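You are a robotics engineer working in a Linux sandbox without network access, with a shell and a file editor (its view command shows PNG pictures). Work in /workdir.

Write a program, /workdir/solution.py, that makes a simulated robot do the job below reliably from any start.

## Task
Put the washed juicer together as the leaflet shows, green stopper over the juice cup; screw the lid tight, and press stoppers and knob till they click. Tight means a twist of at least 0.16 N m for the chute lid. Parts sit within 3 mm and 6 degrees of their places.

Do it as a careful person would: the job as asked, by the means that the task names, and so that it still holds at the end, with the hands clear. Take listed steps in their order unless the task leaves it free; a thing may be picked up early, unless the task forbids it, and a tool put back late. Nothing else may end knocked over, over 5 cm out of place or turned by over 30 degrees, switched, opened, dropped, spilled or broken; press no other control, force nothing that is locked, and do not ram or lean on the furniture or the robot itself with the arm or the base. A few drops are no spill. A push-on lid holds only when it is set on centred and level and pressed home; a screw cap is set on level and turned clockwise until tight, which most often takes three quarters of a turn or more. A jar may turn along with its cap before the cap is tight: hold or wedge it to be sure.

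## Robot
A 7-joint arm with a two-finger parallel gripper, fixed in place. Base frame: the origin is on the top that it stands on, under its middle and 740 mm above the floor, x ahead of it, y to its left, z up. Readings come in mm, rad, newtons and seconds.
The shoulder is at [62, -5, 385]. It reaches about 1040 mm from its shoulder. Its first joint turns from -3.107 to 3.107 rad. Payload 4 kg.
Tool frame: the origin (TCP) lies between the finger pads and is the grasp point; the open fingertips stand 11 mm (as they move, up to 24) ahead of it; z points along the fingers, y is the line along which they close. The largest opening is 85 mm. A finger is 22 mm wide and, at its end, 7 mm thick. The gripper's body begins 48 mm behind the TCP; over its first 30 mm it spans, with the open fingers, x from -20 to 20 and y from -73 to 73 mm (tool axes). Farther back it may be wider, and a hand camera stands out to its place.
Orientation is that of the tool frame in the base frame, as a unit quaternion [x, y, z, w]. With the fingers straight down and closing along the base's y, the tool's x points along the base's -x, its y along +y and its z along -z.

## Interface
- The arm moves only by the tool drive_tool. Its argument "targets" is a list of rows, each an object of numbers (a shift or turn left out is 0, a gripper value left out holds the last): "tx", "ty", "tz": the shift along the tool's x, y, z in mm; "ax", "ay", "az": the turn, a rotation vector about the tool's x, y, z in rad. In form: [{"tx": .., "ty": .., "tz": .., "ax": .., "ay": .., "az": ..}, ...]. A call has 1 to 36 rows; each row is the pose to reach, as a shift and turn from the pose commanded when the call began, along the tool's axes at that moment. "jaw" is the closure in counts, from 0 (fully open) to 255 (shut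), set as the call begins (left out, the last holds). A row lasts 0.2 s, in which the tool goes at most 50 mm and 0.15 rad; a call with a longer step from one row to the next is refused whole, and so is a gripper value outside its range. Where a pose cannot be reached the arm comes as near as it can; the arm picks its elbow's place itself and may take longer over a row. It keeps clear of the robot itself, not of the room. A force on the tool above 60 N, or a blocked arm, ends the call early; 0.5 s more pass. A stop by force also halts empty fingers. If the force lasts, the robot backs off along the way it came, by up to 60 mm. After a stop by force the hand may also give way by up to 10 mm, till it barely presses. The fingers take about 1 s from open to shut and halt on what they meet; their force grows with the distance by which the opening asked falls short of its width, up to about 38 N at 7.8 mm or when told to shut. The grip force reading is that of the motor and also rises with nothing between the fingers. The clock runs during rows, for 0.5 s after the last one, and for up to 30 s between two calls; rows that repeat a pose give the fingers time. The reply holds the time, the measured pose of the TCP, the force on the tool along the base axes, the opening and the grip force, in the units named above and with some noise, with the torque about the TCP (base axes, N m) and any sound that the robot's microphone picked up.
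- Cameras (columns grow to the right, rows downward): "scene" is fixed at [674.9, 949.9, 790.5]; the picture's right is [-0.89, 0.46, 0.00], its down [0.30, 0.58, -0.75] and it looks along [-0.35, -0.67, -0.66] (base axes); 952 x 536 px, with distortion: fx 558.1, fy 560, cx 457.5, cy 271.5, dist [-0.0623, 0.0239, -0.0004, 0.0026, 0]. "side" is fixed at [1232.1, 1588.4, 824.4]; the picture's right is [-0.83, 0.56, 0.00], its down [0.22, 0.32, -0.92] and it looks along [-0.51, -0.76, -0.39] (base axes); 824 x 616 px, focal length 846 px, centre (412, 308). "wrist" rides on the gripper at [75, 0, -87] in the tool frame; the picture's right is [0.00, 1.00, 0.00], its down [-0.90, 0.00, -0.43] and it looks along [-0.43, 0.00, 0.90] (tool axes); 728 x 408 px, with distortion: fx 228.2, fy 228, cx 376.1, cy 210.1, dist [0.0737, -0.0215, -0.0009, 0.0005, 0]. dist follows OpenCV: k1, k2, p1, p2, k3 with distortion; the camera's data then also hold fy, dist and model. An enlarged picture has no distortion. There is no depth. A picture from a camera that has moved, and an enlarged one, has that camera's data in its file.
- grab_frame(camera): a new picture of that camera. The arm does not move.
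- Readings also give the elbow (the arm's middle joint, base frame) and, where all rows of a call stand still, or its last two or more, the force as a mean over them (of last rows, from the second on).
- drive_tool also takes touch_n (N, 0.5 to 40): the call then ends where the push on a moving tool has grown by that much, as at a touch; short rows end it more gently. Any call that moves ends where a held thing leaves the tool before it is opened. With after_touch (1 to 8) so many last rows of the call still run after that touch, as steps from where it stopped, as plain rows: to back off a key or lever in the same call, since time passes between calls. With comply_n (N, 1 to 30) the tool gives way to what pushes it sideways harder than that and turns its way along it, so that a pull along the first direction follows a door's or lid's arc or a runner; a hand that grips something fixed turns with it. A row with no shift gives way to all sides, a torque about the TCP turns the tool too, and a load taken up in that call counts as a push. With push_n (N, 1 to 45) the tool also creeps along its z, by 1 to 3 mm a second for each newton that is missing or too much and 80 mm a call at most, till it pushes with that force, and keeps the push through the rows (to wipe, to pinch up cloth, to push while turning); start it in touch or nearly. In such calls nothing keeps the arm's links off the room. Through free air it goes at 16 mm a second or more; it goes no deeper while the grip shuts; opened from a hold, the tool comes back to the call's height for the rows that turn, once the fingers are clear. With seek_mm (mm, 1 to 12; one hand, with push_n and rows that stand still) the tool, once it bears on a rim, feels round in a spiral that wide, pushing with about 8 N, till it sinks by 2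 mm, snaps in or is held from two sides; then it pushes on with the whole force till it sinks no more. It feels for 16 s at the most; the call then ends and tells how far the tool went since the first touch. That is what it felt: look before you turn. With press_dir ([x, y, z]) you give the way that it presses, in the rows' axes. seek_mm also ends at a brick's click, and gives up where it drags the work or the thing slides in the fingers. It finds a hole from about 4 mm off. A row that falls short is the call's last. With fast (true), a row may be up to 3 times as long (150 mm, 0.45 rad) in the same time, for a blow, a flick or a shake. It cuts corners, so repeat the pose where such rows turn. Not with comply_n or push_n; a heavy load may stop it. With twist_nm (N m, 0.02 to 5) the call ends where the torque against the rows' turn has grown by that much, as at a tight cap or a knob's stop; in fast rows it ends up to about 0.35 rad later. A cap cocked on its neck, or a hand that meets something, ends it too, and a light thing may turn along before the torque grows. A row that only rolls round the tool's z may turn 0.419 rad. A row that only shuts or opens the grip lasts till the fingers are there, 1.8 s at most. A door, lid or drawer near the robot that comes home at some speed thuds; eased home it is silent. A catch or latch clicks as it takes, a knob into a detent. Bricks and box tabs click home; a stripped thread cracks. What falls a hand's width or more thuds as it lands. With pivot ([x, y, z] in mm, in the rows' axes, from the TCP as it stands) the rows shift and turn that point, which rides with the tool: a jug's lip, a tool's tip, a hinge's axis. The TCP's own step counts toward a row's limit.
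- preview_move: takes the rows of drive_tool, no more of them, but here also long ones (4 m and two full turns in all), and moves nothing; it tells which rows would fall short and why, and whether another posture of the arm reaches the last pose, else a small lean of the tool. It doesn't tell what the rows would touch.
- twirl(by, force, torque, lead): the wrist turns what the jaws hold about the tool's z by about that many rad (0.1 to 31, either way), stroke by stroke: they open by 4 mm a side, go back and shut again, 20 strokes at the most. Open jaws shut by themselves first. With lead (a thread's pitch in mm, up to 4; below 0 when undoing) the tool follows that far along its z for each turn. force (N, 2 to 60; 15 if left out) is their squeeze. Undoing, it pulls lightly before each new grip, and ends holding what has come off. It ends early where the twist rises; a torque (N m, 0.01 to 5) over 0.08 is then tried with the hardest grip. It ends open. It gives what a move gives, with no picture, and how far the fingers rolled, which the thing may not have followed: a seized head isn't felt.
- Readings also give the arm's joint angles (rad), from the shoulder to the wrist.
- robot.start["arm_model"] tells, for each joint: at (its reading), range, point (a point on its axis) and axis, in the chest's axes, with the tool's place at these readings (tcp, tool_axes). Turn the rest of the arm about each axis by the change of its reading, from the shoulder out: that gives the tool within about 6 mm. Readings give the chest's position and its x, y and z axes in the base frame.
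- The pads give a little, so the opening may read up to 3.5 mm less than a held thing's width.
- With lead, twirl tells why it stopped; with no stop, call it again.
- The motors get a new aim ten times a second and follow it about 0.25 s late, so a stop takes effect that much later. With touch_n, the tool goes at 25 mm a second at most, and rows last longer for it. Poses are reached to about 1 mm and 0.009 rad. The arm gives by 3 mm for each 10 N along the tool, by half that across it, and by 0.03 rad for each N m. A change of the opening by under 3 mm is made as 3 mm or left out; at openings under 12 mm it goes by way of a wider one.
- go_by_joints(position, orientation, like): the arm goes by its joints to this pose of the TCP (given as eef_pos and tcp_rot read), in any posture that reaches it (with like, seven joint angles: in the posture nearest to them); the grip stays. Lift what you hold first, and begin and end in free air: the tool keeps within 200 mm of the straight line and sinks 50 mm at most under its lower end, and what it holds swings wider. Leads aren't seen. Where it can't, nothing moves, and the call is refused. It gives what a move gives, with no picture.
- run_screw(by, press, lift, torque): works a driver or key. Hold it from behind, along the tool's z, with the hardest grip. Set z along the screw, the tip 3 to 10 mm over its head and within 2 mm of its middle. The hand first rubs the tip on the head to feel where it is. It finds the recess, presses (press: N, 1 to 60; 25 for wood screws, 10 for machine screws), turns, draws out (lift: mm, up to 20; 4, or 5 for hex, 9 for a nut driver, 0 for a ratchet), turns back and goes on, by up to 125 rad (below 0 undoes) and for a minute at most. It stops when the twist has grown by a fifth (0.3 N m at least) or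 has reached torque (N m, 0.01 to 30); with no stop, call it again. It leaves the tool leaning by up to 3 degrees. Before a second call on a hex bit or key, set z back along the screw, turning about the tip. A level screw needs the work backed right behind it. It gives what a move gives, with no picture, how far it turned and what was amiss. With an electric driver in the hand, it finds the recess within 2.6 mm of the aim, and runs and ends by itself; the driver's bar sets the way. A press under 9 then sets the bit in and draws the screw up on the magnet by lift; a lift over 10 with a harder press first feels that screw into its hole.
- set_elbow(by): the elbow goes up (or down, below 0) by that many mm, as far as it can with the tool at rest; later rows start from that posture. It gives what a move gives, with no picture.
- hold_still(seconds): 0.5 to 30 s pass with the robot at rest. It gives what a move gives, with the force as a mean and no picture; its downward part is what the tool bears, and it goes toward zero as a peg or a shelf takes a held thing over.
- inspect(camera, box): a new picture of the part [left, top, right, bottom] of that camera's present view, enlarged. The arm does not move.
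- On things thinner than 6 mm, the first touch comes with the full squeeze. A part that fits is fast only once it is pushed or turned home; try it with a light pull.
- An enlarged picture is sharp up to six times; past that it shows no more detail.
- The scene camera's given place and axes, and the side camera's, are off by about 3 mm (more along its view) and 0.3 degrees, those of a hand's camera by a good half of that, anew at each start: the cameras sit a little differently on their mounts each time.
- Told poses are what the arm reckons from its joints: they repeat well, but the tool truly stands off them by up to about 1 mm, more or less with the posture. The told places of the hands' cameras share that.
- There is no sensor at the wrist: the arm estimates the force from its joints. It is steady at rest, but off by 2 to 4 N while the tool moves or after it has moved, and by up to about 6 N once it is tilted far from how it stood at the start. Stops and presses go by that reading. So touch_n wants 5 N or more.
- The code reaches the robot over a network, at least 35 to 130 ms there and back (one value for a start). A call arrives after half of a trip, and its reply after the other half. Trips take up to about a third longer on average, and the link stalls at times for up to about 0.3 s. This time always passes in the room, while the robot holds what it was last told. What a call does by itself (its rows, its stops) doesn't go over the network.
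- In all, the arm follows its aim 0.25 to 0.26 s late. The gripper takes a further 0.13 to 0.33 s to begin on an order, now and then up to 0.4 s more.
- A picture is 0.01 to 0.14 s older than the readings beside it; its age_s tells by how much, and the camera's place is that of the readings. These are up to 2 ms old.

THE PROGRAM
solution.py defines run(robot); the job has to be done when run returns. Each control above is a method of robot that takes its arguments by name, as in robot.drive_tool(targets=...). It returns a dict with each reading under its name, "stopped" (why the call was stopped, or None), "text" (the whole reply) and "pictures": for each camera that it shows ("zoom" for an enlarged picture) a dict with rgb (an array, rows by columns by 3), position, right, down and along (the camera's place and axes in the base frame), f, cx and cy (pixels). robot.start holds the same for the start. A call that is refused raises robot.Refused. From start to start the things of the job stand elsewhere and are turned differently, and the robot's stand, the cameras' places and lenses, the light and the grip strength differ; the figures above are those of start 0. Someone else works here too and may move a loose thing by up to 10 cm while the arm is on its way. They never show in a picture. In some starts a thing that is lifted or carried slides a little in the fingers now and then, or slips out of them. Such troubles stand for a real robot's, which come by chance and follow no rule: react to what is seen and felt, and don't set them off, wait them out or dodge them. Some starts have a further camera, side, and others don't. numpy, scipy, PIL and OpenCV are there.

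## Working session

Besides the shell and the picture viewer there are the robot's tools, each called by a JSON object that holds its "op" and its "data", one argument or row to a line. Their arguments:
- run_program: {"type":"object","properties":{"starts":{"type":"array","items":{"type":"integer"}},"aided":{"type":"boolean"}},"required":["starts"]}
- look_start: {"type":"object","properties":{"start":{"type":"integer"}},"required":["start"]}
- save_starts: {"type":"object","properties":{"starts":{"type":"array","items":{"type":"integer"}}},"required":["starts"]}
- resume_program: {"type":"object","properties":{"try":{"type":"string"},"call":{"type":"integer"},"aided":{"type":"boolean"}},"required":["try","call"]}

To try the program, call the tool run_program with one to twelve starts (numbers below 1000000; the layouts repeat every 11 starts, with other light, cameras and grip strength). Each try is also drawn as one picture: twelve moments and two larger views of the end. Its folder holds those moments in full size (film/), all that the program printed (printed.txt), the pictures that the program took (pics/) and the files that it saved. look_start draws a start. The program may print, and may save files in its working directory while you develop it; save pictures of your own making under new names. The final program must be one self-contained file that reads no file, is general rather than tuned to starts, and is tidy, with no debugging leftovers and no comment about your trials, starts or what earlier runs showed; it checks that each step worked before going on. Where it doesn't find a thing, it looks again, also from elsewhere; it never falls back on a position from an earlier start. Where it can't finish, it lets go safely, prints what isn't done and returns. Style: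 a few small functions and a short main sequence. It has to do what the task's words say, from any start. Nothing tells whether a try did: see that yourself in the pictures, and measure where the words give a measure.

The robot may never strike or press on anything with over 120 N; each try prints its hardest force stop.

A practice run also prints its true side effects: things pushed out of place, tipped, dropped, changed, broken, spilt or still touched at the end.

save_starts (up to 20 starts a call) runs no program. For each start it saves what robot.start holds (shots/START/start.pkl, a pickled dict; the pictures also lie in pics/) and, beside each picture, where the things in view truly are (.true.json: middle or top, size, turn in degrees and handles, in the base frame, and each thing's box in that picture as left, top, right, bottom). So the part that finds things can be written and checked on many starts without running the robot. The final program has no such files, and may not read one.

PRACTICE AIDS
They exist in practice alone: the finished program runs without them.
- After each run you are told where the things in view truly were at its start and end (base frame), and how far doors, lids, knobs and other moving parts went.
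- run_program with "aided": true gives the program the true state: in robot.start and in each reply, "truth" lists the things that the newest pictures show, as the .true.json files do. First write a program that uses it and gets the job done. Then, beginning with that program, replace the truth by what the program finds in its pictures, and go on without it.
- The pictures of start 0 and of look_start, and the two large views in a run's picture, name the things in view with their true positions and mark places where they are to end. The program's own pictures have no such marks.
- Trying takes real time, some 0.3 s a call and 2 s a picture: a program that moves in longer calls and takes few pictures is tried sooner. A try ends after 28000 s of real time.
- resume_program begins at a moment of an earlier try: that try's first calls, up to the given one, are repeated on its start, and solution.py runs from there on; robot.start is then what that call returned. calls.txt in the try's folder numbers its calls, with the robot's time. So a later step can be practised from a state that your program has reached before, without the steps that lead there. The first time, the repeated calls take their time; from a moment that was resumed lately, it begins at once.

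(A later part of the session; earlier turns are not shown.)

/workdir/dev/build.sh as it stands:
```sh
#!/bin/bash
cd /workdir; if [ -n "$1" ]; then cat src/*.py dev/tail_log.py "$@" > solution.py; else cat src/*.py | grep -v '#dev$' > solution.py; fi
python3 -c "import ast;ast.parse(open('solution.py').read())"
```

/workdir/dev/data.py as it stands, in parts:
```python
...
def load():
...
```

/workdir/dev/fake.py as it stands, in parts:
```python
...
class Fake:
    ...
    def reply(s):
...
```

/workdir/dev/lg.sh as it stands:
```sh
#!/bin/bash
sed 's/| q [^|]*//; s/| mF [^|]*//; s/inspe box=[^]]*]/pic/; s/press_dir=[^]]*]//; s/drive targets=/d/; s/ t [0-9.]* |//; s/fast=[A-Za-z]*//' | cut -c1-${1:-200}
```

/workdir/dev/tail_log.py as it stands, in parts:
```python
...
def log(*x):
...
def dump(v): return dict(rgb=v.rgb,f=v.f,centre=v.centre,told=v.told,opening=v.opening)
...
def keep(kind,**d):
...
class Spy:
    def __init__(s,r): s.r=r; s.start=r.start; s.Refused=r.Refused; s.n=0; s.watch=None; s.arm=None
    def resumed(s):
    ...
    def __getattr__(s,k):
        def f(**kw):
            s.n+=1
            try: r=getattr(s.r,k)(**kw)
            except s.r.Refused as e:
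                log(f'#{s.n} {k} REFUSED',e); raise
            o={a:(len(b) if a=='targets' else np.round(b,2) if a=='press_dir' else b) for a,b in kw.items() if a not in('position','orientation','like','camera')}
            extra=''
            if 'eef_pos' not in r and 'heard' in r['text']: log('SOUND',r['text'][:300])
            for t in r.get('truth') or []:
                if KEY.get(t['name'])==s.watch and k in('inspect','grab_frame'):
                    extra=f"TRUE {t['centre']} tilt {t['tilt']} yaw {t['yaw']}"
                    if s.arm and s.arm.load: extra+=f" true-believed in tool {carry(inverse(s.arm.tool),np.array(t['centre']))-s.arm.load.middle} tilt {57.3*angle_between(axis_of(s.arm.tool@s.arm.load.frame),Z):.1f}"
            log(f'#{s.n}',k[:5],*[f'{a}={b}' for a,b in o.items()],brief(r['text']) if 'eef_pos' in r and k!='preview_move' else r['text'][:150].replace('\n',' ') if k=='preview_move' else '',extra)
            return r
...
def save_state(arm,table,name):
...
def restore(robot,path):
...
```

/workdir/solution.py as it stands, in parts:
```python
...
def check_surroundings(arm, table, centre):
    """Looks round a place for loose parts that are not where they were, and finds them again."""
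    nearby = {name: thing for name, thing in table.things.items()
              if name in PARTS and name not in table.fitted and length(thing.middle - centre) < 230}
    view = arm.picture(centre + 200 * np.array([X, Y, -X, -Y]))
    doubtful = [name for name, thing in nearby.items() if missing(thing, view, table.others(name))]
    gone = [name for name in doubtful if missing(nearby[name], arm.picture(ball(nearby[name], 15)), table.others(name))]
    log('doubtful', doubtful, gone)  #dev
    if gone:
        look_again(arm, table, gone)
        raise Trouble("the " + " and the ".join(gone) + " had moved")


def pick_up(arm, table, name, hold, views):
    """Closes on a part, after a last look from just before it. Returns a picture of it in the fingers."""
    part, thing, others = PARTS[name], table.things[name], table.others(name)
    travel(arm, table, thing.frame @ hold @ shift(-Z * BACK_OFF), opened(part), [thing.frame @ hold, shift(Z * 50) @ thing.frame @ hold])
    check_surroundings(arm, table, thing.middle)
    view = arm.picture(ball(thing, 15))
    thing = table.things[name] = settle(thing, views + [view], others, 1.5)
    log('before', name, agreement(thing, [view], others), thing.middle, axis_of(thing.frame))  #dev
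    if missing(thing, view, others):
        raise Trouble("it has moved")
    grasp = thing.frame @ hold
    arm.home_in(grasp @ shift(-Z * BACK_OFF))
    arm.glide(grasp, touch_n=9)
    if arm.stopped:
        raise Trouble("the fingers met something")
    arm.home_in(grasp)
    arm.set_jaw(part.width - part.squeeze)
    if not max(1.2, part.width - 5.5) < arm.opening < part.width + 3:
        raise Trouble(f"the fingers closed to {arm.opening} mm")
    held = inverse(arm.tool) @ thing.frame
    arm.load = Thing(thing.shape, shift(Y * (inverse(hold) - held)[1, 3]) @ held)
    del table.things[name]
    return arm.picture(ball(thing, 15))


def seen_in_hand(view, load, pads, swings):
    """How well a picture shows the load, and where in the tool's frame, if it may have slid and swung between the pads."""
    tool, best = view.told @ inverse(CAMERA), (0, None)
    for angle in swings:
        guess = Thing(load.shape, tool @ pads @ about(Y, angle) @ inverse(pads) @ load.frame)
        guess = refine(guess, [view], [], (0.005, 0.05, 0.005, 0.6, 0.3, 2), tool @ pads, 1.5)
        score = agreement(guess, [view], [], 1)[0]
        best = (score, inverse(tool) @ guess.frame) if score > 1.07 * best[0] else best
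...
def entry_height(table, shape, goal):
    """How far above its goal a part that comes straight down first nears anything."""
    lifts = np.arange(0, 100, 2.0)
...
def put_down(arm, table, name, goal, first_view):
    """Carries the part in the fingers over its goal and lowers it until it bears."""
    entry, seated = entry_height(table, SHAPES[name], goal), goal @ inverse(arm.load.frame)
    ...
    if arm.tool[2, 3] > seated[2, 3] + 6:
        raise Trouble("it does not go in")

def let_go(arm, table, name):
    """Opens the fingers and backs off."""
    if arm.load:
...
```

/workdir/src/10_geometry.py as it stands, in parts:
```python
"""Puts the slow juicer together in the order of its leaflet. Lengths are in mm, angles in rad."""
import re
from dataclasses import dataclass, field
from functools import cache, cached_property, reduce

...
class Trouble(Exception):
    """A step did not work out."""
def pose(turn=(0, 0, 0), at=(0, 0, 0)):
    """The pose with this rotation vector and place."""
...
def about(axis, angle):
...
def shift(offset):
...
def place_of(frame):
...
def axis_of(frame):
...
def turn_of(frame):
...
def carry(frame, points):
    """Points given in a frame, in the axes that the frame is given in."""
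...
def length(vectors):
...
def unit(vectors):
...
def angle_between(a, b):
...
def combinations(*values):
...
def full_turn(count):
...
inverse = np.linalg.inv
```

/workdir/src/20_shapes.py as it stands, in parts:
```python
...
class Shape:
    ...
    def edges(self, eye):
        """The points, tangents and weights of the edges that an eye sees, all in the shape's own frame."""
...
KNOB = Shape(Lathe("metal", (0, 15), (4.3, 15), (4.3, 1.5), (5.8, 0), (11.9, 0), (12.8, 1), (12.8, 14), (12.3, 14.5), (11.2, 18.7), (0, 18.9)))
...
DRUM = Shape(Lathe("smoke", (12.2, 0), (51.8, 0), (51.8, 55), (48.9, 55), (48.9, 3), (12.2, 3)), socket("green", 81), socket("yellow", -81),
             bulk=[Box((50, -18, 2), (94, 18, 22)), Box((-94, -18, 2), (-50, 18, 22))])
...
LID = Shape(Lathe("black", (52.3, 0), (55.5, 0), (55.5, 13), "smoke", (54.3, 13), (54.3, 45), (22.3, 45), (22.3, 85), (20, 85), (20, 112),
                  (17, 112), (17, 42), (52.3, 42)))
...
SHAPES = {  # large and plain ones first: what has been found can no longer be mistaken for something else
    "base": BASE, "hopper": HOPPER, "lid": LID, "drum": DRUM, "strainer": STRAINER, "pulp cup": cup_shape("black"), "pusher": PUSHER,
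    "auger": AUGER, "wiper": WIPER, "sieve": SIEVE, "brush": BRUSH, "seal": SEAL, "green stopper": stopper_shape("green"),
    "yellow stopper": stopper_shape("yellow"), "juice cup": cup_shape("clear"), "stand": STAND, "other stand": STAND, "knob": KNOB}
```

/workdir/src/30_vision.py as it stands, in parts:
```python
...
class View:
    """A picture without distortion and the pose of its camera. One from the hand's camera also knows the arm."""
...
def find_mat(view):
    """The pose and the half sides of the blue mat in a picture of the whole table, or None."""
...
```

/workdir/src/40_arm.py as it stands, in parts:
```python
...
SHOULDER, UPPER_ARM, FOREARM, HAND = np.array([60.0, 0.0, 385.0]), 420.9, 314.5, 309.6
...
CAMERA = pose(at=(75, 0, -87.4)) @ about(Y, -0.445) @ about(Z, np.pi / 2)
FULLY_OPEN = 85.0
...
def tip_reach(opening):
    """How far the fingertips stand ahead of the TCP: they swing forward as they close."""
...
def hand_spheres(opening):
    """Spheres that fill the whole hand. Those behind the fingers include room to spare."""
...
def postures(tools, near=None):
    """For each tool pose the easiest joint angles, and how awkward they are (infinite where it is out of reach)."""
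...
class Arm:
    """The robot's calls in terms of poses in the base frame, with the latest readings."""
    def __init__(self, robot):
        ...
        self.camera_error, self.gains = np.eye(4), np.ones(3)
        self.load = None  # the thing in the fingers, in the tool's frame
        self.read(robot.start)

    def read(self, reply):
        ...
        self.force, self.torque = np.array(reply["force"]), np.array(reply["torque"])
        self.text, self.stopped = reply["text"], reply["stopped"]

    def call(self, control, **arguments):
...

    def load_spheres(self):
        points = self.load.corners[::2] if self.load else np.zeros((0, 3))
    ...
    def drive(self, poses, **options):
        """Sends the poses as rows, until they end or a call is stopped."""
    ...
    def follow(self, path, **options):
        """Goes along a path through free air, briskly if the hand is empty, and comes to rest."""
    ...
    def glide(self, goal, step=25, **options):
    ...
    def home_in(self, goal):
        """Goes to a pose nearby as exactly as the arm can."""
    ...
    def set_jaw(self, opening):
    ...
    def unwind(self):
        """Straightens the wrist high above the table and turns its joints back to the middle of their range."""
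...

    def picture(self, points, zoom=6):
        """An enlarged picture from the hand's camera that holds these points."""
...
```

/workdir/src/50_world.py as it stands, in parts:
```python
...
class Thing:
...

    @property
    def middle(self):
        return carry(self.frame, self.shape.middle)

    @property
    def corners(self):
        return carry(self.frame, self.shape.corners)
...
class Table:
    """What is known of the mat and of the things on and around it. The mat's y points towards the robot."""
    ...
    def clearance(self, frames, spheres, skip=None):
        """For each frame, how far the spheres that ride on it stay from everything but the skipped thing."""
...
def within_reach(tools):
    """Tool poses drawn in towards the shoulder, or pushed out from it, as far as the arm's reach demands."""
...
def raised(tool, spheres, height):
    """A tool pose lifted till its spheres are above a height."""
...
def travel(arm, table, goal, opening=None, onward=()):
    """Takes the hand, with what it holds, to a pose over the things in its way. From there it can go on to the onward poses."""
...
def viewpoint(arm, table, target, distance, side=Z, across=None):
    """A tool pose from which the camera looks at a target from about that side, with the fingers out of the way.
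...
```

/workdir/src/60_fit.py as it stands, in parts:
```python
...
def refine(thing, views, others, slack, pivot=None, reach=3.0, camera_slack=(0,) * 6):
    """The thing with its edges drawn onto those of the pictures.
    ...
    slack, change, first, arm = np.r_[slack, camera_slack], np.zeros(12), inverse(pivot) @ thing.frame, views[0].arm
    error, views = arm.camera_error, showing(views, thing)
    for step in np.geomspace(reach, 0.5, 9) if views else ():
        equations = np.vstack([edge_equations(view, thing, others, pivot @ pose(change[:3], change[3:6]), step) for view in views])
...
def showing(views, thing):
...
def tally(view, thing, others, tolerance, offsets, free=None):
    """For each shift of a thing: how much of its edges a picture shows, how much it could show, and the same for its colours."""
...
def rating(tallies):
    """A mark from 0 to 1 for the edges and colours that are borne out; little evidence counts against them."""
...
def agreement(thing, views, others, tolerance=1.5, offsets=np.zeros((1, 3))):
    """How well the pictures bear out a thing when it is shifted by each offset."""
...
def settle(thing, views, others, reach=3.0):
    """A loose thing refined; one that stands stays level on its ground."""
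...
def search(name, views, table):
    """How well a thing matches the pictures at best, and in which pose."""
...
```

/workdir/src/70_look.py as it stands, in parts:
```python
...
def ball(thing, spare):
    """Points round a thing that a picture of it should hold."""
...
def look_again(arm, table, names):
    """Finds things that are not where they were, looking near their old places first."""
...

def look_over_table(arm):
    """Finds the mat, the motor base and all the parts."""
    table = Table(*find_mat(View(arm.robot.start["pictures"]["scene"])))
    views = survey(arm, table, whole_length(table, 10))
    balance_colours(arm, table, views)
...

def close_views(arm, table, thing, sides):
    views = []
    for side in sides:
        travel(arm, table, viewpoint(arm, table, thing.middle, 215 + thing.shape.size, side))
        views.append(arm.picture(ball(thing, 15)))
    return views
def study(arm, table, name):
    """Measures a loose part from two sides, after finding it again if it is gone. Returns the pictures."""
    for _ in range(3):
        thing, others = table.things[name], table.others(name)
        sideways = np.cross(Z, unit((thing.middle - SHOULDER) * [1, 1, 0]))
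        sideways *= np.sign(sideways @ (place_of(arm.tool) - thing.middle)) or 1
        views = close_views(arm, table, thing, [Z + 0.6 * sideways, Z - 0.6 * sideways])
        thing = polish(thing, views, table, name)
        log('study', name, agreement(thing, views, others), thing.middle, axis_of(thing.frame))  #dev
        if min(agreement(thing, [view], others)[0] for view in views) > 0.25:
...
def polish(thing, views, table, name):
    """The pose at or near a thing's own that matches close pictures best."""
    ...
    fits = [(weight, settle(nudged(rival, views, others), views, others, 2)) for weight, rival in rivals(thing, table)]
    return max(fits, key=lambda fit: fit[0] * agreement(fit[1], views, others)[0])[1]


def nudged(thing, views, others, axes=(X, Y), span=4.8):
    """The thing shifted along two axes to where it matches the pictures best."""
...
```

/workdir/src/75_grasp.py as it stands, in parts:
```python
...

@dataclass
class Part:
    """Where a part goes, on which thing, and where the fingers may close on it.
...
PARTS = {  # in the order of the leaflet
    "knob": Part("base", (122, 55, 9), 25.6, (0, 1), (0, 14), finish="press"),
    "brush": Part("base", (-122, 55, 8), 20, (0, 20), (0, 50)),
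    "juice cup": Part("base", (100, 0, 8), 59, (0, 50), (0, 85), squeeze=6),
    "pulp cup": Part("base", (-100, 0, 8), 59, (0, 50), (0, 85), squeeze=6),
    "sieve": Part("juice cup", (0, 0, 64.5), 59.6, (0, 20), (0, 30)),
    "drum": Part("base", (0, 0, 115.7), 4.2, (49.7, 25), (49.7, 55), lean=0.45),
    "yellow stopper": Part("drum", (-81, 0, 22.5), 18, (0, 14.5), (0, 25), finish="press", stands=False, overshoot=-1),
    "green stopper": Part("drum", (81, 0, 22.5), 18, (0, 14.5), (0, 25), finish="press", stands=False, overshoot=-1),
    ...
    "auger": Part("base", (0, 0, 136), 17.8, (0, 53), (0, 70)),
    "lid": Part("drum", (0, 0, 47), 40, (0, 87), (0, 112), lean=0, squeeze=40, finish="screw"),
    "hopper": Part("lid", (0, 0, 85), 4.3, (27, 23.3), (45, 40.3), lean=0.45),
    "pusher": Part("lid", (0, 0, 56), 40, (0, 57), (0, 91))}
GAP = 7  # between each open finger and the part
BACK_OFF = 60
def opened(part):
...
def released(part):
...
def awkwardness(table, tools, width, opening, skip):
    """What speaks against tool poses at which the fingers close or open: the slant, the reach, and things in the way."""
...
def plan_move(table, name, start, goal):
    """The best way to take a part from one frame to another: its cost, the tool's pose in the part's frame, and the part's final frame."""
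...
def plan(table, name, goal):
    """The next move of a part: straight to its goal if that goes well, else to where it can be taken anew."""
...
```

View /workdir/pics/a.png

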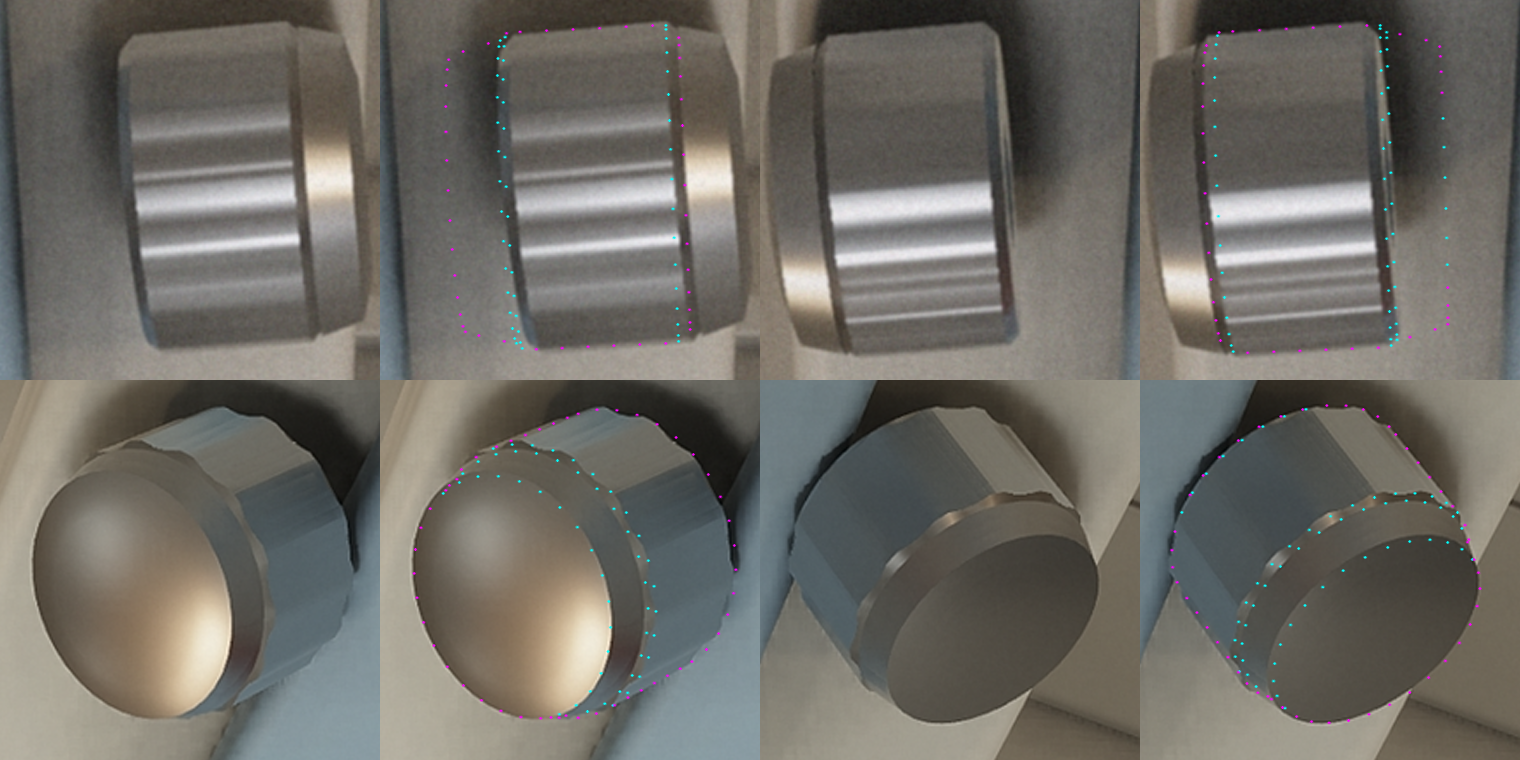

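```bash
cd /workdir; grep -n -B7 -A3 'left the tool' runs/0*/log.txt | dev/lg.sh 250 | cut -c6- | head -60; cat runs/015_start13/printed.txt | head
```

```text
005_start0/log.txt-17-t: 208.0 | eef_pos: [387.8, -272.6, 92.6] | force: [-2.1, -1.3, 0.3] | torque: [0.15, -0.31, -0.07] | grip_width: 24.8 | gripper_force: 0.0 | joint angles: [-0.688, 0.768, 0.012, 1.937, -0.016, 0.433, 0.12] 
005_start0/log.txt-18-t: 209.5 | eef_pos: [387.9, -272.6, 92.5] | force: [-2.0, -1.4, 0.3] | mean force: [-1.94, -1.45, 0.33] | torque: [0.2, -0.25, -0.07] | grip_width: 7.9 | gripper_force: 37.5 | joint angles: [-0.688, 0.77, 0.012, 1.937, -0.0
005_start0/log.txt-19-t: 211.3 | eef_pos: [387.5, -272.3, 312.4] | force: [-1.4, -0.5, -0.3] | torque: [-0.01, -0.25, -0.04] | grip_width: 7.9 | gripper_force: 37.5 | joint angles: [-0.674, 0.368, 0.028, 1.719, -0.009, 1.051, 0.113] 
005_start0/log.txt-20-t: 233.4 | eef_pos: [387.8, -273.4, 95.3] | force: [-2.4, -1.1, 3.9] | torque: [0.1, -0.36, -0.01] | grip_width: 7.6 | gripper_force: 37.9 | joint angles: [-0.688, 0.763, 0.019, 1.936, -0.035, 0.44, 0.141] 
005_start0/log.txt-21-mesh strainer [ 445. -106.  104.]
005_start0/log.txt-22-t: 243.8 | eef_pos: [446.2, -106.2, 104.2] | force: [-2.0, 0.1, 0.3] | torque: [0.05, -0.32, -0.08] | grip_width: 24.8 | gripper_force: 0.0 | joint angles: [-0.278, 0.717, -0.007, 2.016, 0.012, 0.412, 0.082] 
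005_start0/log.txt-23-t: 245.2 | eef_pos: [446.0, -106.1, 104.8] | force: [0.4, 0.1, 0.7] | mean force: [-0.19, 0.22, 0.21] | torque: [0.11, 0.06, -0.1] | grip_width: 5.0 | gripper_force: 36.0 | joint angles: [-0.278, 0.716, -0.009, 2.016, 0.012
005_start0/log.txt:24:t: 246.9 | eef_pos: [444.5, -106.9, 301.6] | force: [-1.1, 0.7, 0.5] | torque: [-0.11, -0.31, -0.15] | grip_width: 0.0 | gripper_force: 31.0 | joint angles: [-0.284, 0.33, -0.012, 1.819, 0.005, 0.993, 0.093] | stopped in ro
005_start0/log.txt-25-t: 268.1 | eef_pos: [445.6, -105.7, 108.8] | force: [-1.9, -0.6, -0.2] | torque: [0.13, -0.23, -0.06] | grip_width: 0.0 | gripper_force: 30.4 | joint angles: [-0.258, 0.703, 0.016, 2.021, -0.026, 0.417, 0.12] | stopped in r
005_start0/log.txt-26-brown auger [523. 290.  96.]
005_start0/log.txt-27-t: 279.2 | eef_pos: [523.0, 289.7, 96.8] | force: [-1.5, -0.5, 0.2] | torque: [0.08, -0.19, -0.02] | grip_width: 39.9 | gripper_force: 0.2 | joint angles: [0.548, 0.922, -0.012, 1.485, 0.01, 0.733, 0.003] 

009_start13/log.txt-188-#149 d1 p [373.5, 616.6, 107.1] | F [0.8, 0.3, -0.3] | T [0.01, 0.06, 0.01] | w 74.3 | gf 0.1 |
009_start13/log.txt-189-#150 d1 p [374.0, 616.6, 106.0] | F [0.2, -0.9, -0.6] | T [0.15, 0.03, -0.04] | w 74.3 | gf 0.0 |
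009_start13/log.txt-190-#151 d4 touch_n=9 p [368.1, 617.5, 46.6] | F [-0.5, 0.0, 0.4] | T [0.06, -0.09, 0.07] | w 74.3 | gf 0.0 |
009_start13/log.txt-191-#152 d1 p [367.6, 618.7, 46.9] | F [0.8, -1.1, 0.4] | T [0.17, 0.03, 0.0] | w 74.3 | gf 0.1 |
009_start13/log.txt-192-#153 d1 p [368.0, 617.9, 46.7] | F [0.5, -1.0, 0.1] | T [0.14, -0.03, 0.02] | w 74.3 | gf 0.1 |
009_start13/log.txt-193-#154 d1 p [368.1, 617.6, 46.4] | F [0.1, 0.5, 0.3] | T [-0.1, 0.01, 0.0] | w 74.3 | gf 0.1 |
009_start13/log.txt-194-#155 d1 jaw=99 p [368.0, 617.7, 46.7] | F [0.7, 0.0, 0.7] | T [0.01, 0.15, -0.01] | w 59.9 | gf 33.4 |
009_start13/log.txt:195:#156 d2  p [368.4, 618.0, 96.4] | F [1.0, 0.3, -0.5] | T [-0.05, 0.08, -0.06] | w 50.8 | gf 0.1 | stopped in row 2 the held thing left the tool; the commanded pose is now the measured one |
009_start13/log.txt-196-sieve: it slipped out of the fingers
009_start13/log.txt-197-#157 d1 jaw=34 p [368.4, 618.0, 96.2] | F [1.1, 0.2, -0.4] | T [-0.03, 0.09, -0.06] | w 74.0 | gf 0.1 |
009_start13/log.txt-198-#158 d2 p [373.0, 616.0, 135.6] | F [0.3, 0.8, -0.8] | T [-0.14, 0.11, -0.04] | w 74.0 | gf 0.1 |

015_start13/log.txt-48-#41 d2 p [466.2, 184.6, 40.7] | F [1.6, -0.2, 1.1] | T [0.03, 0.15, -0.05] | w 32.4 | gf 0.0 | 
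015_start13/log.txt-49-#42 d2 p [466.9, 183.7, 41.8] | F [0.1, -1.4, 0.0] | T [0.21, -0.1, -0.11] | w 32.4 | gf 0.1 | 
015_start13/log.txt-50-#43 d2 p [466.3, 184.5, 40.8] | F [-0.1, -1.3, -0.2] | T [0.2, -0.02, -0.14] | w 32.4 | gf 0.0 | 
015_start13/log.txt-51-#44 d1 jaw=224 p [466.3, 184.5, 40.7] | F [-0.2, -1.3, -0.4] | T [0.2, -0.01, -0.15] | w 17.3 | gf 25.0 | 
015_start13/log.txt-52-#45 pic  TRUE [452.0, 184.0, 21.0] tilt 90 yaw -86.0 true-believed in tool [-0.14 -0.17 -0.23] tilt 89.8
015_start13/log.txt-53-#46 d3  p [466.1, 184.4, 91.0] | F [0.0, -0.2, -0.3] | T [0.0, -0.09, -0.13] | w 17.3 | gf 25.3 | 
015_start13/log.txt-54-#47 previ targets=30 every row is in reach 
015_start13/log.txt:55:#48 d30  p [460.4, 67.7, 170.5] | F [-0.2, 0.4, -0.6] | T [0.0, 0.07, -0.05] | w 10.1 | gf 0.1 | heard thud | stopped in row 8 the held thing left the tool; the commanded pose is now the measured one | 
015_start13/log.txt-56-TROUBLE yellow stopper: it slipped out of the fingers
015_start13/log.txt-57-#49 d1 jaw=171 p [460.1, 67.9, 170.5] | F [-0.5, 0.2, -0.2] | T [0.03, 0.01, -0.06] | w 28.1 | gf 0.1 | 
015_start13/log.txt-58-#50 d4 p [494.4, 72.4, 219.8] | F [-0.2, -0.2, -1.8] | T [0.01, 0.11, 0.0] | w 28.1 | gf 0.0 | 
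yellow stopper: it slipped out of the fingers
```

```bash
cd /workdir; cp -r src tmp/src_before_$(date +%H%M)
cat > src/80_handle.py <<'E'

# ---------------------------------------------------------------- picking up and putting down

def missing(thing, view, others):
    tallies = tally(view, thing, others, 2.5, np.zeros((1, 3)))[:, 0]
    whole = thing.shape.edges(carry(inverse(thing.frame), place_of(view.camera)))[2].sum()
    return tallies[1] > 0.4 * whole and rating(tallies) < 0.22


def check_surroundings(arm, table, centre):
    """Looks round a place for loose parts that are not where they were, and finds them again."""
    nearby = {name: thing for name, thing in table.things.items()
              if name in PARTS and name not in table.fitted and length(thing.middle - centre) < 230}
    view = arm.picture(centre + 200 * np.array([X, Y, -X, -Y]))
    doubtful = [name for name, thing in nearby.items() if missing(thing, view, table.others(name))]
    gone = [name for name in doubtful if missing(nearby[name], arm.picture(ball(nearby[name], 15)), table.others(name))]
    log('doubtful', doubtful, gone)  #dev
    if gone:
        look_again(arm, table, gone)
        raise Trouble("the " + " and the ".join(gone) + " had moved")


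def last_look(arm, table, name, views):
    """Measures a part once more from where the hand is, and makes sure that it has stayed put."""
    thing, others = table.things[name], table.others(name)
    view = arm.picture(ball(thing, 15))
    shifted = nudged(thing, [view], others, span=16)
    here, there = (agreement(each, [view], others)[0] for each in (thing, shifted))
    log('before', name, round(here, 2), round(there, 2), shifted.middle - thing.middle, thing.middle, axis_of(thing.frame))  #dev
    if missing(thing, view, others) or (length(shifted.middle - thing.middle) > 4 and there > 1.3 * here):
        table.things[name] = shifted
        raise Trouble("it has moved")
    table.things[name] = settle(thing, views + [view], others, 1.5)
    return table.things[name]


def reach_round(arm, table, name, hold, views):
    """Brings the open fingers round a part."""
    grasp = table.things[name].frame @ hold
    travel(arm, table, grasp @ shift(-Z * BACK_OFF), opened(PARTS[name]), [grasp, shift(Z * 50) @ grasp])
    check_surroundings(arm, table, place_of(grasp))
    grasp = last_look(arm, table, name, views).frame @ hold
    arm.home_in(grasp @ shift(-Z * BACK_OFF))
    arm.glide(grasp, touch_n=9)
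    if arm.stopped:
        raise Trouble("the fingers met something")
    arm.home_in(grasp)


def pick_up(arm, table, name, hold, views):
    """Closes on a part and notes how it sits in the fingers. Returns a picture of that."""
    def centred(thing):
        return Thing(thing.shape, shift(arm.tool[:3, 1] * (inverse(hold) - inverse(arm.tool) @ thing.frame)[1, 3]) @ thing.frame)

    part = PARTS[name]
    reach_round(arm, table, name, hold, views)
    arm.set_jaw(part.width - part.squeeze)
    if not max(1.2, part.width - 5.5) < arm.opening < part.width + 3:
        raise Trouble(f"the fingers closed to {arm.opening} mm")
    thing = centred(table.things.pop(name))
    arm.load = Thing(thing.shape, inverse(arm.tool) @ thing.frame)  #dev
    view = arm.picture(ball(thing, 15))
    seen = refine(thing, [view], table.others(name), (0, 0, 0, 1.5, 1.5, 0.5), reach=1.5)
    log('held', name, 'correction', (seen.middle - thing.middle) @ arm.tool[:3, :3])  #dev
    arm.load = Thing(thing.shape, inverse(arm.tool) @ centred(seen).frame)
    return view


def seen_in_hand(view, load, pads, swings=()):
    """How well a picture shows the load, and where in the tool's frame, if it may have slid and swung between the pads."""
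    tool, best = view.told @ inverse(CAMERA), (0, load.frame)
    swung = [Thing(load.shape, tool @ pads @ about(Y, angle) @ inverse(pads) @ load.frame) for angle in (0, *swings)]
    for guess in swung[:1] + [nudged(each, [view], [], tool[:3, [0, 2]].T, 12) for each in swung[1:]]:
        guess = refine(guess, [view], [], (0.005, 0.05, 0.005, 1, 0.3, 2), tool @ pads, 1.5)
        score = agreement(guess, [view], [], 0.7)[0]
        best = (score, inverse(tool) @ guess.frame) if score > 1.12 * best[0] else best
    return best


def check_load(arm, name, first_view):
    """Compares how the part sits in the fingers with how it sat at first, and follows it if it has slid or swung."""
    view = arm.picture(ball(arm.carried, 15))
    pads = shift(Z * (tip_reach(PARTS[name].width) - 8)) @ about(Y, np.arctan2(-arm.tool[2, 0], -arm.tool[2, 2]))
    (was, before), (score, after) = seen_in_hand(first_view, arm.load, pads), seen_in_hand(view, arm.load, pads, (0, -0.12, 0.12, -0.24, 0.24))
    slide = after @ inverse(before)
    log('load', name, round(was, 2), round(score, 2), 'moved', place_of(inverse(pads) @ slide @ pads), turn_of(slide) * 57.3)  #dev
    keep('load', name=name, load=arm.load.frame, first=dump(first_view), now=dump(view), error=arm.camera_error, gains=arm.gains, truth=arm.robot.true)  #dev
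    if np.max(length(carry(slide, arm.load.corners) - arm.load.corners)) < 1.5:
        return first_view
    arm.load = Thing(arm.load.shape, slide @ arm.load.frame)
    return view


def aim(arm, table, name, target):
    """How far a thing lies to the side of its known place, seen from where the hand is: the arm's own small errors."""
    thing, view = table.things[name], arm.picture(ball(target, 20))
    seen = refine(thing, [view], table.others(name) + [arm.carried] * bool(arm.load), (0, 0, 0, 1.5, 1.5, 0.5), reach=2)
    log('aim', name, seen.middle - thing.middle)  #dev
    return shift((seen.middle - thing.middle) * [1, 1, 0])


def entry_height(table, shape, goal):
    """How far above its goal a part that comes straight down first nears anything."""
    lifts = np.arange(0, 100, 2.0)
    gaps = table.clearance(shift(np.outer(lifts, Z)) @ goal, (shape.corners, np.zeros(len(shape.corners))))
    return lifts[gaps < 4].max(initial=0)


def sink(arm, height, force):
    """Goes straight down till the TCP is at a height or the hand bears on something."""
    arm.glide(shift(Z * (height - arm.tool[2, 3])) @ arm.tool, step=4, touch_n=force)


def lower(arm, part, seated):
    """Lowers the part in the fingers to its seat, feeling for the way in if it stops short."""
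    seat = seated[2, 3]
    arm.glide(shift(-Z * part.overshoot) @ seated, step=4, touch_n=7)
    log('down off', place_of(arm.tool) - place_of(seated))  #dev
    for feel in (False, False, True, False) if part.overshoot > 0 else ():
        if arm.tool[2, 3] > seat + 3 and feel:
            arm.drive(np.array([arm.tool] * 4), push_n=8, seek_mm=4, press_dir=(-arm.tool[2, :3]).tolist())
            log('sought off', place_of(arm.tool) - place_of(seated))  #dev
        elif arm.tool[2, 3] > seat + 3:
            sink(arm, seat - part.overshoot, 10)
            log('sank off', place_of(arm.tool) - place_of(seated))  #dev
    if arm.tool[2, 3] > seat + 6:
        raise Trouble("it does not go in")


def put_down(arm, table, name, goal, first_view, support=None):
    """Carries the part in the fingers over its goal and lowers it until it bears."""
    entry, seated = entry_height(table, SHAPES[name], goal), goal @ inverse(arm.load.frame)
    arm.follow(np.array([arm.tool, shift(Z * 50) @ arm.tool]))
    travel(arm, table, shift(Z * (entry + 25)) @ seated, onward=[seated, seated @ shift(-Z * BACK_OFF)])
    if support:
        goal = aim(arm, table, support, Thing(SHAPES[name], goal)) @ goal
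    check_load(arm, name, first_view)
    seated = goal @ inverse(arm.load.frame)
    arm.home_in(shift(Z * (entry + 3)) @ seated)
    lower(arm, PARTS[name], seated)


def let_go(arm, table, name):
    """Opens the fingers and backs off."""
    if arm.load:
        table.things[name], arm.load = arm.carried, None
    arm.set_jaw(max(released(PARTS[name]), arm.opening))
    arm.glide(within_reach(arm.tool @ shift(-Z * BACK_OFF)))


def move_part(arm, table, name, views):
    """Takes a part one move nearer to its place, or back to where it was if it does not go there."""
    origin = table.things[name].frame
    hold, goal, final = plan(table, name, goal_of(table, name))
    first_view = pick_up(arm, table, name, hold, views)
    try:
        put_down(arm, table, name, goal, first_view, PARTS[name].on if final else None)
    except Trouble:
        if arm.load:
            put_down(arm, table, name, origin, first_view)
        raise
    let_go(arm, table, name)
    if final:
        table.things[name] = Thing(SHAPES[name], goal)
E
cat > src/85_finish.py <<'E'


# ---------------------------------------------------------------- checking, pressing and screwing

LID_TRAVEL = 3.8  # how far the lid sinks from resting on the drum to tight


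def goal_of(table, name):
    return table.things[PARTS[name].on].frame @ shift(PARTS[name].at)


def seating(table, name, views):
    """How far above its place a part sits, or None if the pictures do not show it there. One that is there is noted as level."""
    thing, goal, others = table.things[name], goal_of(table, name), table.others(name)
    if length(thing.middle - carry(goal, thing.shape.middle)) > 12:
        return None
    spin = about(Z, turn_of(inverse(goal) @ thing.frame)[2] * (not thing.shape.round))
    guesses = [Thing(thing.shape, goal @ shift(Z * rise) @ spin) for rise in (0, -LID_TRAVEL, 4)]
    fits = [refine(guess, views, others, (0.05, 0.05, 0.05, 3, 3, 3), reach=2.5) for guess in guesses]
    scores = [agreement(each, views, others, 0.7)[0] for each in fits + [thing]]
    off = inverse(goal) @ fits[np.argmax(np.multiply(scores[:3], (1.1, 1, 1)))].frame
    log('measured', name, np.array(scores), place_of(off), turn_of(off) * 57.3, 'tilt', round(angle_between(axis_of(off), Z) * 57.3, 1))  #dev
    if max(scores[:3]) < 0.8 * scores[3] or length(place_of(off)[:2]) > 3 or not -5.5 < off[2, 3] < 3 or angle_between(axis_of(off), Z) > 0.09:
        return None
    height = -LID_TRAVEL * (PARTS[name].finish == "screw" and off[2, 3] < -LID_TRAVEL / 2)
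    table.things[name] = settle(Thing(thing.shape, goal @ shift((*off[:2, 3], height)) @ spin), views, others, 1.5)
    return off[2, 3]


def press_down(arm, table, name, tools, costs, opening, limit):
    """Presses on a part from the easiest of these tool poses, in short steps that keep the hand over its mark, till it clicks."""
    tool = tools[np.argmin(costs + awkwardness(table, shift(Z * 5) @ tools, opening, opening, name) + postures(tools, arm.joints)[1])]
    travel(arm, table, shift(Z * 30) @ tool, opening, [tool])
    arm.set_jaw(opening)
    tool = aim(arm, table, name, table.things[name]) @ tool
    arm.home_in(shift(Z * 3) @ tool)
    clicks, pushed = arm.clicks, np.zeros(3)
    for _ in range(16):
        step = (place_of(tool) - place_of(arm.tool)) * [1.5, 1.5, 0] - Z * np.clip((limit - arm.force[2]) / 3, 0, 2.5)
        arm.drive(np.array([shift(step) @ arm.tool] * 3))
        pushed += step
        if arm.clicks > clicks or arm.force[2] > limit - 3 or arm.stopped or arm.tool[2, 3] < tool[2, 3] - 9:
            break
    log('pressed', name, arm.clicks - clicks, arm.force, place_of(arm.tool) - place_of(tool))  #dev
    arm.glide(shift(-pushed) @ arm.tool, step=8)
    arm.glide(shift(Z * 45) @ arm.tool)


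def press_knob(arm, table, name):
    """Presses the knob home with the shut fingers."""
    top = carry(table.things[name].frame, Z * KNOB.height)
    azimuth, lean, roll = combinations(full_turn(8), [0, 0.15, 0.3], full_turn(12))
    tools = shift(top) @ about(Z, azimuth) @ about(Y, np.pi + lean) @ about(Z, roll + azimuth) @ shift(-Z * tip_reach(0))
    press_down(arm, table, name, tools, 10 * lean, 0, 42)


def press_stopper(arm, table, name, outside):
    """Presses a stopper with one open finger while the other bears on the drum's rim, as the loose drum would tip otherwise.

    The pads curl inwards under load, so the finger's inner edge is set this far outside the stopper's axis."""
    drum, rim = table.things["drum"].frame, np.array([50.4, 0, DRUM.height + 0.7])
    top = carry(inverse(drum) @ table.things[name].frame, Z * (SHAPES[name].height + 1))
    apart = np.arccos((top[:2] @ top[:2] + rim[0] ** 2 - (FULLY_OPEN - outside + 2) ** 2) / (2 * length(top[:2]) * rim[0]))
    tools = []
    for side in (apart, -apart):
        across = unit(carry(about(Z, np.arctan2(top[1], top[0]) + side), rim) - top)
        down = unit(across * across[2] - Z)
        tool = shift(top + across * (FULLY_OPEN / 2 - outside) - down * tip_reach(FULLY_OPEN))
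        tool[:3, :3] = np.c_[np.cross(across, down), across, down]
        tools += [drum @ tool, drum @ tool @ about(Z, np.pi)]
    press_down(arm, table, name, np.array(tools), 0, FULLY_OPEN, 52)


def screw_tight(arm, table, name, views):
    """Turns the lid by its chute till the twist rises, and sees that it has gone down its thread."""
    frame = table.things[name].frame
    reach_round(arm, table, name, plan_move(table, name, frame, frame)[1], views)
    arm.call("twirl", by=12, force=25, torque=0.25, lead=4)
    tight = "torque asked for" in (arm.stopped or "")
    let_go(arm, table, name)
    table.things[name] = Thing(LID, goal_of(table, name) @ shift(-Z * LID_TRAVEL))
    height = seating(table, name, study(arm, table, name))
    if not tight or height is None or height > -LID_TRAVEL / 2:
        raise Trouble("it is not tight yet")


def finish(arm, table, name, views):
    """Makes a part that sits in its place fast, if it is one that has to be."""
    how = PARTS[name].finish
    if how == "screw":
        screw_tight(arm, table, name, views)
    if how == "press":
        press_knob(arm, table, name)
    for outside in (4, 3, 5) if how == "bridge" else ():
        if not arm.clicks:
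            press_stopper(arm, table, name, outside)
    if how in ("press", "bridge") and not arm.clicks:
        raise Trouble("it has not clicked")
E
cat > src/90_main.py <<'E'


# ---------------------------------------------------------------- the job

def face_robot(table, name):
    """The seal is the same both ways up: the end that is easier to reach counts as its top."""
    thing = table.things[name]
    if name == "seal" and axis_of(thing.frame) @ (2 * Z + unit((SHOULDER - thing.middle) * [1, 1, 0])) < 0:
        table.things[name] = Thing(thing.shape, thing.frame @ pose(X * np.pi, Z * thing.shape.height))


def recover(arm, table, name):
    """Sets down what is still in the fingers, lets go, and finds a part that has been dropped."""
    if arm.load:
        sink(arm, arm.tool[2, 3] - arm.carried.corners[:, 2].min() - 4, 7)
    let_go(arm, table, name)
    if name not in table.things:
        look_again(arm, table, [name])


def fit_part(arm, table, name):
    """Looks at a part and moves it until it is seen in its place, then makes it fast."""
    arm.clicks = 0
    arm.robot.watch = name  #dev
    for _ in range(9):
        try:
            views = study(arm, table, name)
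            face_robot(table, name)
            if seating(table, name, views) is not None:
                finish(arm, table, name, views)
                table.fitted.append(name)
                return
            move_part(arm, table, name, views)
        except Trouble as trouble:
            print(f"{name}: {trouble}")
            log(f"TROUBLE {name}: {trouble}")  #dev
            recover(arm, table, name)
    raise Trouble(f"the {name} does not go into its place")


def run(robot):
    arm, to_do = Arm(robot), list(PARTS)
    try:
        table = look_over_table(arm)
        while to_do:
            fit_part(arm, table, to_do[0])
            to_do.pop(0)
        print("The juicer is put together.")
    except Trouble as trouble:
        print(f"Stopped, because {trouble}. Not done: {', '.join(to_do)}.")
    arm.stand_clear()
E
python3 - <<'E'
import re
def sub(f,a,b,n=1):
    s=open(f).read(); assert a in s,(f,a); open(f,'w').write(s.replace(a,b,n))
sub('src/40_arm.py','''        self.load = None  # the thing in the fingers, in the tool's frame
''','''        self.load = None  # the thing in the fingers, in the tool's frame
        self.clicks = 0
''')
sub('src/40_arm.py','''        self.text, self.stopped = reply["text"], reply["stopped"]
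''','''        self.stopped = reply["stopped"]
        self.clicks += bool(re.search("heard.*(snap|click)", reply["text"]))
''')
sub('src/40_arm.py','''    def load_spheres(self):''','''    @property
    def carried(self):
        """The thing in the fingers, in the base frame."""
        return Thing(self.load.shape, self.tool @ self.load.frame)

    def load_spheres(self):''')
sub('src/40_arm.py','''    def picture(self''','''    def stand_clear(self):
        with suppress(Trouble):
            self.follow(np.array([self.tool, raised(self.tool, hand_spheres(self.opening), 400)]))

    def picture(self''')
sub('src/10_geometry.py','import re\n','import re\nfrom contextlib import suppress\n')
sub('src/10_geometry.py','dataclass, field','dataclass')
sub('src/60_fit.py','''    error, views = arm.camera_error, showing(views, thing)
    for step in np.geomspace(reach, 0.5, 9) if views else ():''','''    error, views = arm.camera_error, showing(views, thing) or views[:1]
    for step in np.geomspace(reach, 0.5, 9):''')
sub('src/75_grasp.py','finish="press", stands=False','finish="bridge", stands=False',2)
sub('src/75_grasp.py','(0, 0, 47)','(0, 0, 46.3)')
sub('src/75_grasp.py','Part("lid", (0, 0, 56)','Part("hopper", (0, 0, -29)')
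sub('src/70_look.py','''def look_over_table(arm):
    """Finds the mat, the motor base and all the parts."""
    table = Table(*find_mat(View(arm.robot.start["pictures"]["scene"])))
''','''def first_sight(arm):
    """The mat as the fixed camera shows it, if need be with the arm out of the way."""
    mat = find_mat(View(arm.robot.start["pictures"]["scene"]))
    if mat is None:
        arm.unwind()
        mat = find_mat(View(arm.robot.grab_frame(camera="scene")["pictures"]["scene"]))
    if mat is None:
        raise Trouble("I can't see the mat")
    return Table(*mat)


def look_over_table(arm):
    """Finds the mat, the motor base and all the parts."""
    table = first_sight(arm)
''')
sub('src/70_look.py','''        sideways = np.cross(Z, unit((thing.middle - SHOULDER) * [1, 1, 0]))
        sideways *= np.sign(sideways @ (place_of(arm.tool) - thing.middle)) or 1
        views = close_views(arm, table, thing, [Z + 0.6 * sideways, Z - 0.6 * sideways])
        thing = polish(thing, views, table, name)
''','''        views = close_views(arm, table, thing)
        thing = polish(polish(thing, views, table, name), views, table, name)
''')
sub('src/70_look.py','''def close_views(arm, table, thing, sides):
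    views = []
    for side in sides:
        travel(arm, table, viewpoint(arm, table, thing.middle, 215 + thing.shape.size, side))
''','''def close_views(arm, table, thing):
    """Pictures of a standing thing from two sides, or of a lying one from one side and from both ends."""
    lies = abs(axis_of(thing.frame)[2]) < 0.7
    along = unit((axis_of(thing.frame) if lies else np.cross(Z, thing.middle - SHOULDER)) * [1, 1, 0])
    along *= np.sign(along @ (place_of(arm.tool) - thing.middle)) or 1
    across = np.cross(Z, along) * (np.sign(np.cross(Z, along) @ (SHOULDER - thing.middle)) or 1)
    views = []
    for side in (along, across, -along) if lies else (along, -along):
        travel(arm, table, viewpoint(arm, table, thing.middle, 215 + thing.shape.size, Z + 0.6 * side))
''')
sub('src/70_look.py','"""Measures a loose part from two sides, after','"""Measures a loose part from close by, after')
sub('src/70_look.py','agreement(fit[1], views, others)[0])[1]','agreement(fit[1], views, others, 0.7)[0])[1]')
sub('src/70_look.py','span=4.8','span=6.4')
sub('dev/tail_log.py',"s.watch=None; s.arm=None","s.watch=None; s.arm=None; s.true=None")
sub('dev/tail_log.py',"""                    extra=f"TRUE {t['centre']} tilt""","""                    s.true=t; extra=f"TRUE {t['centre']} tilt""")
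E
cat > dev/t_all.py <<'E'
def run(robot):
    r=Spy(robot); arm=Arm(r); r.arm=arm; to_do=list(PARTS)
    try:
        table=look_over_table(arm)
        log('cam',place_of(arm.camera_error),turn_of(arm.camera_error)*1e3,arm.gains,'mat',table.half,place_of(inverse(table.things['base'].frame)@table.mat))
        for k,t in table.things.items(): log('found',k,t.middle,axis_of(t.frame))
        save_state(arm,table,'survey')
        while to_do:
            log('=====',to_do[0]); fit_part(arm,table,to_do[0]); save_state(arm,table,to_do.pop(0))
        print('done')
    except Trouble as t: print('STOPPED',t,to_do)
    arm.stand_clear()
E
cat > dev/t_x.py <<'E'
def run(robot):
    arm,table=restore(robot,'/workdir/runs/009_start15/state_drum.pkl'); r=arm.robot; name=r.watch='yellow stopper'
    arm.glide(shift(Z*40)@arm.tool)
    table.things[name]=Thing(SHAPES[name],goal_of(table,name))
    for outside in (6.5,6,5.5,5,4.5,4):
        views=study(arm,table,name); log('SEAT',seating(table,name,views))
        log('OUTSIDE',outside); press_stopper(arm,table,name,outside)
        if arm.clicks: break
    views=study(arm,table,name); log('SEAT',seating(table,name,views))
E
dev/build.sh dev/t_x.py; export OMP_NUM_THREADS=1 OPENBLAS_NUM_THREADS=1; cd dev; timeout 500 python3 p5.py 22 29 | grep -i 'knob\|BAD'
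```

```text
22 knob            [0.59, 0.54] 1.1s e [-4.1 -1.5 -0.2] tilt 90/90 low -0.1 BAD
22 brush           [0.53, 0.38] 1.1s e [ 2.2 -0.9 -1. ] tilt 0/0 low 12.0 BAD
22 sieve           [0.63, 0.73] 1.2s e [ 2.2 -1.2  0. ] tilt 0/0 low 12.0 BAD
22 yellow stopper  [0.59, 0.52] 1.2s e [ 1.5 -1.1  0.4] tilt 90/90 low 12.4 BAD
22 pusher          [0.63, 0.64] 1.1s e [ 2.1 -0.8  0.5] tilt 86/86 low 0.3 BAD
29 knob            [0.5, 0.56] 1.1s e [-0.4  0.1 -0. ] tilt 35/35 low 0.4
```

{"op": "resume_program", "data": {
  "try": "009_start15",
  "call": 259,
  "aided": true
}}

```text
start 15: the program crashed; ended at 407 s after 13 calls; force stops 0; side effects: none; picture: runs/019_start15/film.png
truly, at the start (base frame, mm): clear juice cup middle [575.0, 73.0, 55.0], turned 66.0 degrees; black pulp cup middle [219.0, -510.0, 55.0], turned -56.0 degrees; green froth sieve middle [727.0, 224.0, 25.0], turned 56.0 degrees; juicer drum middle [57.0, -272.0, 40.0], turned -133.0 degrees; orange shaft seal middle [656.0, -118.0, 11.0], turned 45.0 degrees; grey wiper frame middle [100.0, -417.0, 45.0], turned -130.0 degrees; mesh strainer middle [225.0, -358.0, 52.0], turned 62.0 degrees; brown auger middle [598.0, -47.0, 48.0], turned 148.0 degrees; red hopper middle [602.0, 240.0, 32.0], turned 132.0 degrees; black pusher middle [655.0, 8.0, 59.0], turned -154.0 degrees; mesh brush middle [731.0, 106.0, 61.0], turned 45.0 degrees; green juice stopper middle [312.0, -377.0, 21.0], turned 175.0 degrees; yellow pulp stopper middle [354.0, -253.0, 21.0], turned -110.0 degrees; chute lid middle [477.0, 158.0, 68.0], turned 133.0 degrees; speed knob middle [503.0, -225.0, 22.0], turned 11.0 degrees; juicer motor base middle [353.0, -74.0, 88.0], turned 45.0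 degrees
truly, at the end (base frame, mm): clear juice cup middle [424.0, -4.0, 63.0], turned 113.0 degrees; black pulp cup middle [282.0, -146.0, 63.0], turned -68.0 degrees; green froth sieve middle [422.0, -4.0, 100.0], turned -135.0 degrees; juicer drum middle [352.0, -75.0, 155.0], turned 47.0 degrees; orange shaft seal middle [656.0, -118.0, 11.0], turned 45.0 degrees; grey wiper frame middle [100.0, -417.0, 45.0], turned -130.0 degrees; mesh strainer middle [225.0, -358.0, 52.0], turned 62.0 degrees; brown auger middle [598.0, -47.0, 48.0], turned 148.0 degrees; red hopper middle [602.0, 240.0, 32.0], turned 132.0 degrees; black pusher middle [655.0, 8.0, 59.0], turned -154.0 degrees; mesh brush middle [197.0, -59.0, 22.0], turned 5.0 degrees; green juice stopper middle [311.0, -375.0, 21.0], turned 125.0 degrees; yellow pulp stopper middle [296.0, -134.0, 164.0], turned -74.0 degrees; chute lid middle [477.0, 158.0, 68.0], turned 133.0 degrees; speed knob middle [400.0, 51.0, 32.0], turned 56.0 degrees; juicer motor base middle [353.0, -74.0, 88.0], turned 45.0 degrees
Traceback (most recent call last):
  File "solution.py", line 1612, in run
    log('OUTSIDE',outside); press_stopper(arm,table,name,outside)
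                            ~~~~~~~~~~~~~^^^^^^^^^^^^^^^^^^^^^^^^
  File "solution.py", line 1479, in press_stopper
    press_down(arm, table, name, np.array(tools), 0, FULLY_OPEN, 52)
    ~~~~~~~~~~^^^^^^^^^^^^^^^^^^^^^^^^^^^^^^^^^^^^^^^^^^^^^^^^^^^^^^
  File "solution.py", line 1443, in press_down
    tool = aim(arm, table, name, table.things[name]) @ tool
           ~~~^^^^^^^^^^^^^^^^^^^^^^^^^^^^^^^^^^^^^^
  File "solution.py", line 1341, in aim
    seen = refine(thing, [view], table.others(name) + [arm.carried] * bool(arm.load), (0, 0, 0, 1.5, 1.5, 0.5), reach=2)
                                                       ^^^^^^^^^^^
  File "solution.py", line 545, in carried
    return Thing(self.load.shape, self.tool @ self.load.frame)
                 ^^^^^^^^^^^^^^^
AttributeError: 'NoneType' object has no attribute 'shape'
```

```bash
cd /workdir; sed -i 's/return Thing(self.load.shape, self.tool @ self.load.frame)/return self.load and Thing(self.load.shape, self.tool @ self.load.frame)/' src/40_arm.py; dev/build.sh dev/t_x.py
for s in 11 13 15; do echo == $s; awk '/^===== brush/,/^===== juice cup/' runs/009_start$s/log.txt | grep -v '^#\|^kept' | cut -c1-170; done; grep -o 'mesh brush middle[^;]*' runs/009_start1?/*.txt | head; ls runs/009_start15
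```

```text
== 11
===== brush
study brush [0.63] [441.29 492.63  60.  ] [0. 0. 1.]
plan brush [(4.7, True)]
doubtful []
before brush [0.44] [441.26 492.68  60.  ] [0. 0. 1.]
load brush 0.29 moved [-2.71 -0.23  4.26] [-0.17  4.63  0.19]
down brush entry 28.0 off [-1.71  0.34  3.99]
measured brush [0.56] [-121.8    55.16    8.55] [  0.04   0.14 -90.19] tilt 0.13195315780983236
===== juice cup
== 13
===== brush
study brush [0.5] [442.23 541.82  60.  ] [0. 0. 1.]
plan brush [(5.5, True)]
doubtful []
before brush [0.41] [442.2  541.84  60.  ] [0. 0. 1.]
load brush 0.31 moved [-0.83  0.25  3.41] [ 0.    1.06 -0.07]
down brush entry 28.0 off [-1.33  0.61 -2.78]
measured brush [0.56] [-121.7    55.43    7.77] [ 0.22 -0.19 30.18] tilt 0.28445616834055426
===== juice cup
== 15
===== brush
study brush [0.52] [730.94 106.82  60.  ] [0. 0. 1.]
plan brush [(4.7, True)]
doubtful []
before brush [0.34] [730.85 105.87  60.  ] [0. 0. 1.]
load brush 0.29 moved [-1.96  0.24  5.96] [ 0.03  0.11 -0.16]
down brush entry 28.0 off [ 0.41 -0.69 23.16]
measured brush [0.14] [-121.77   55.52   30.6 ] [  1.17   0.24 -30.02] tilt 1.1850799100659686
===== juice cup
calls.txt
film
film.png
log.txt
pics
printed.txt
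solution.py
state_brush.pkl
state_drum.pkl
state_juice cup.pkl
state_knob.pkl
state_pulp cup.pkl
state_sieve.pkl
state_yellow stopper.pkl
```

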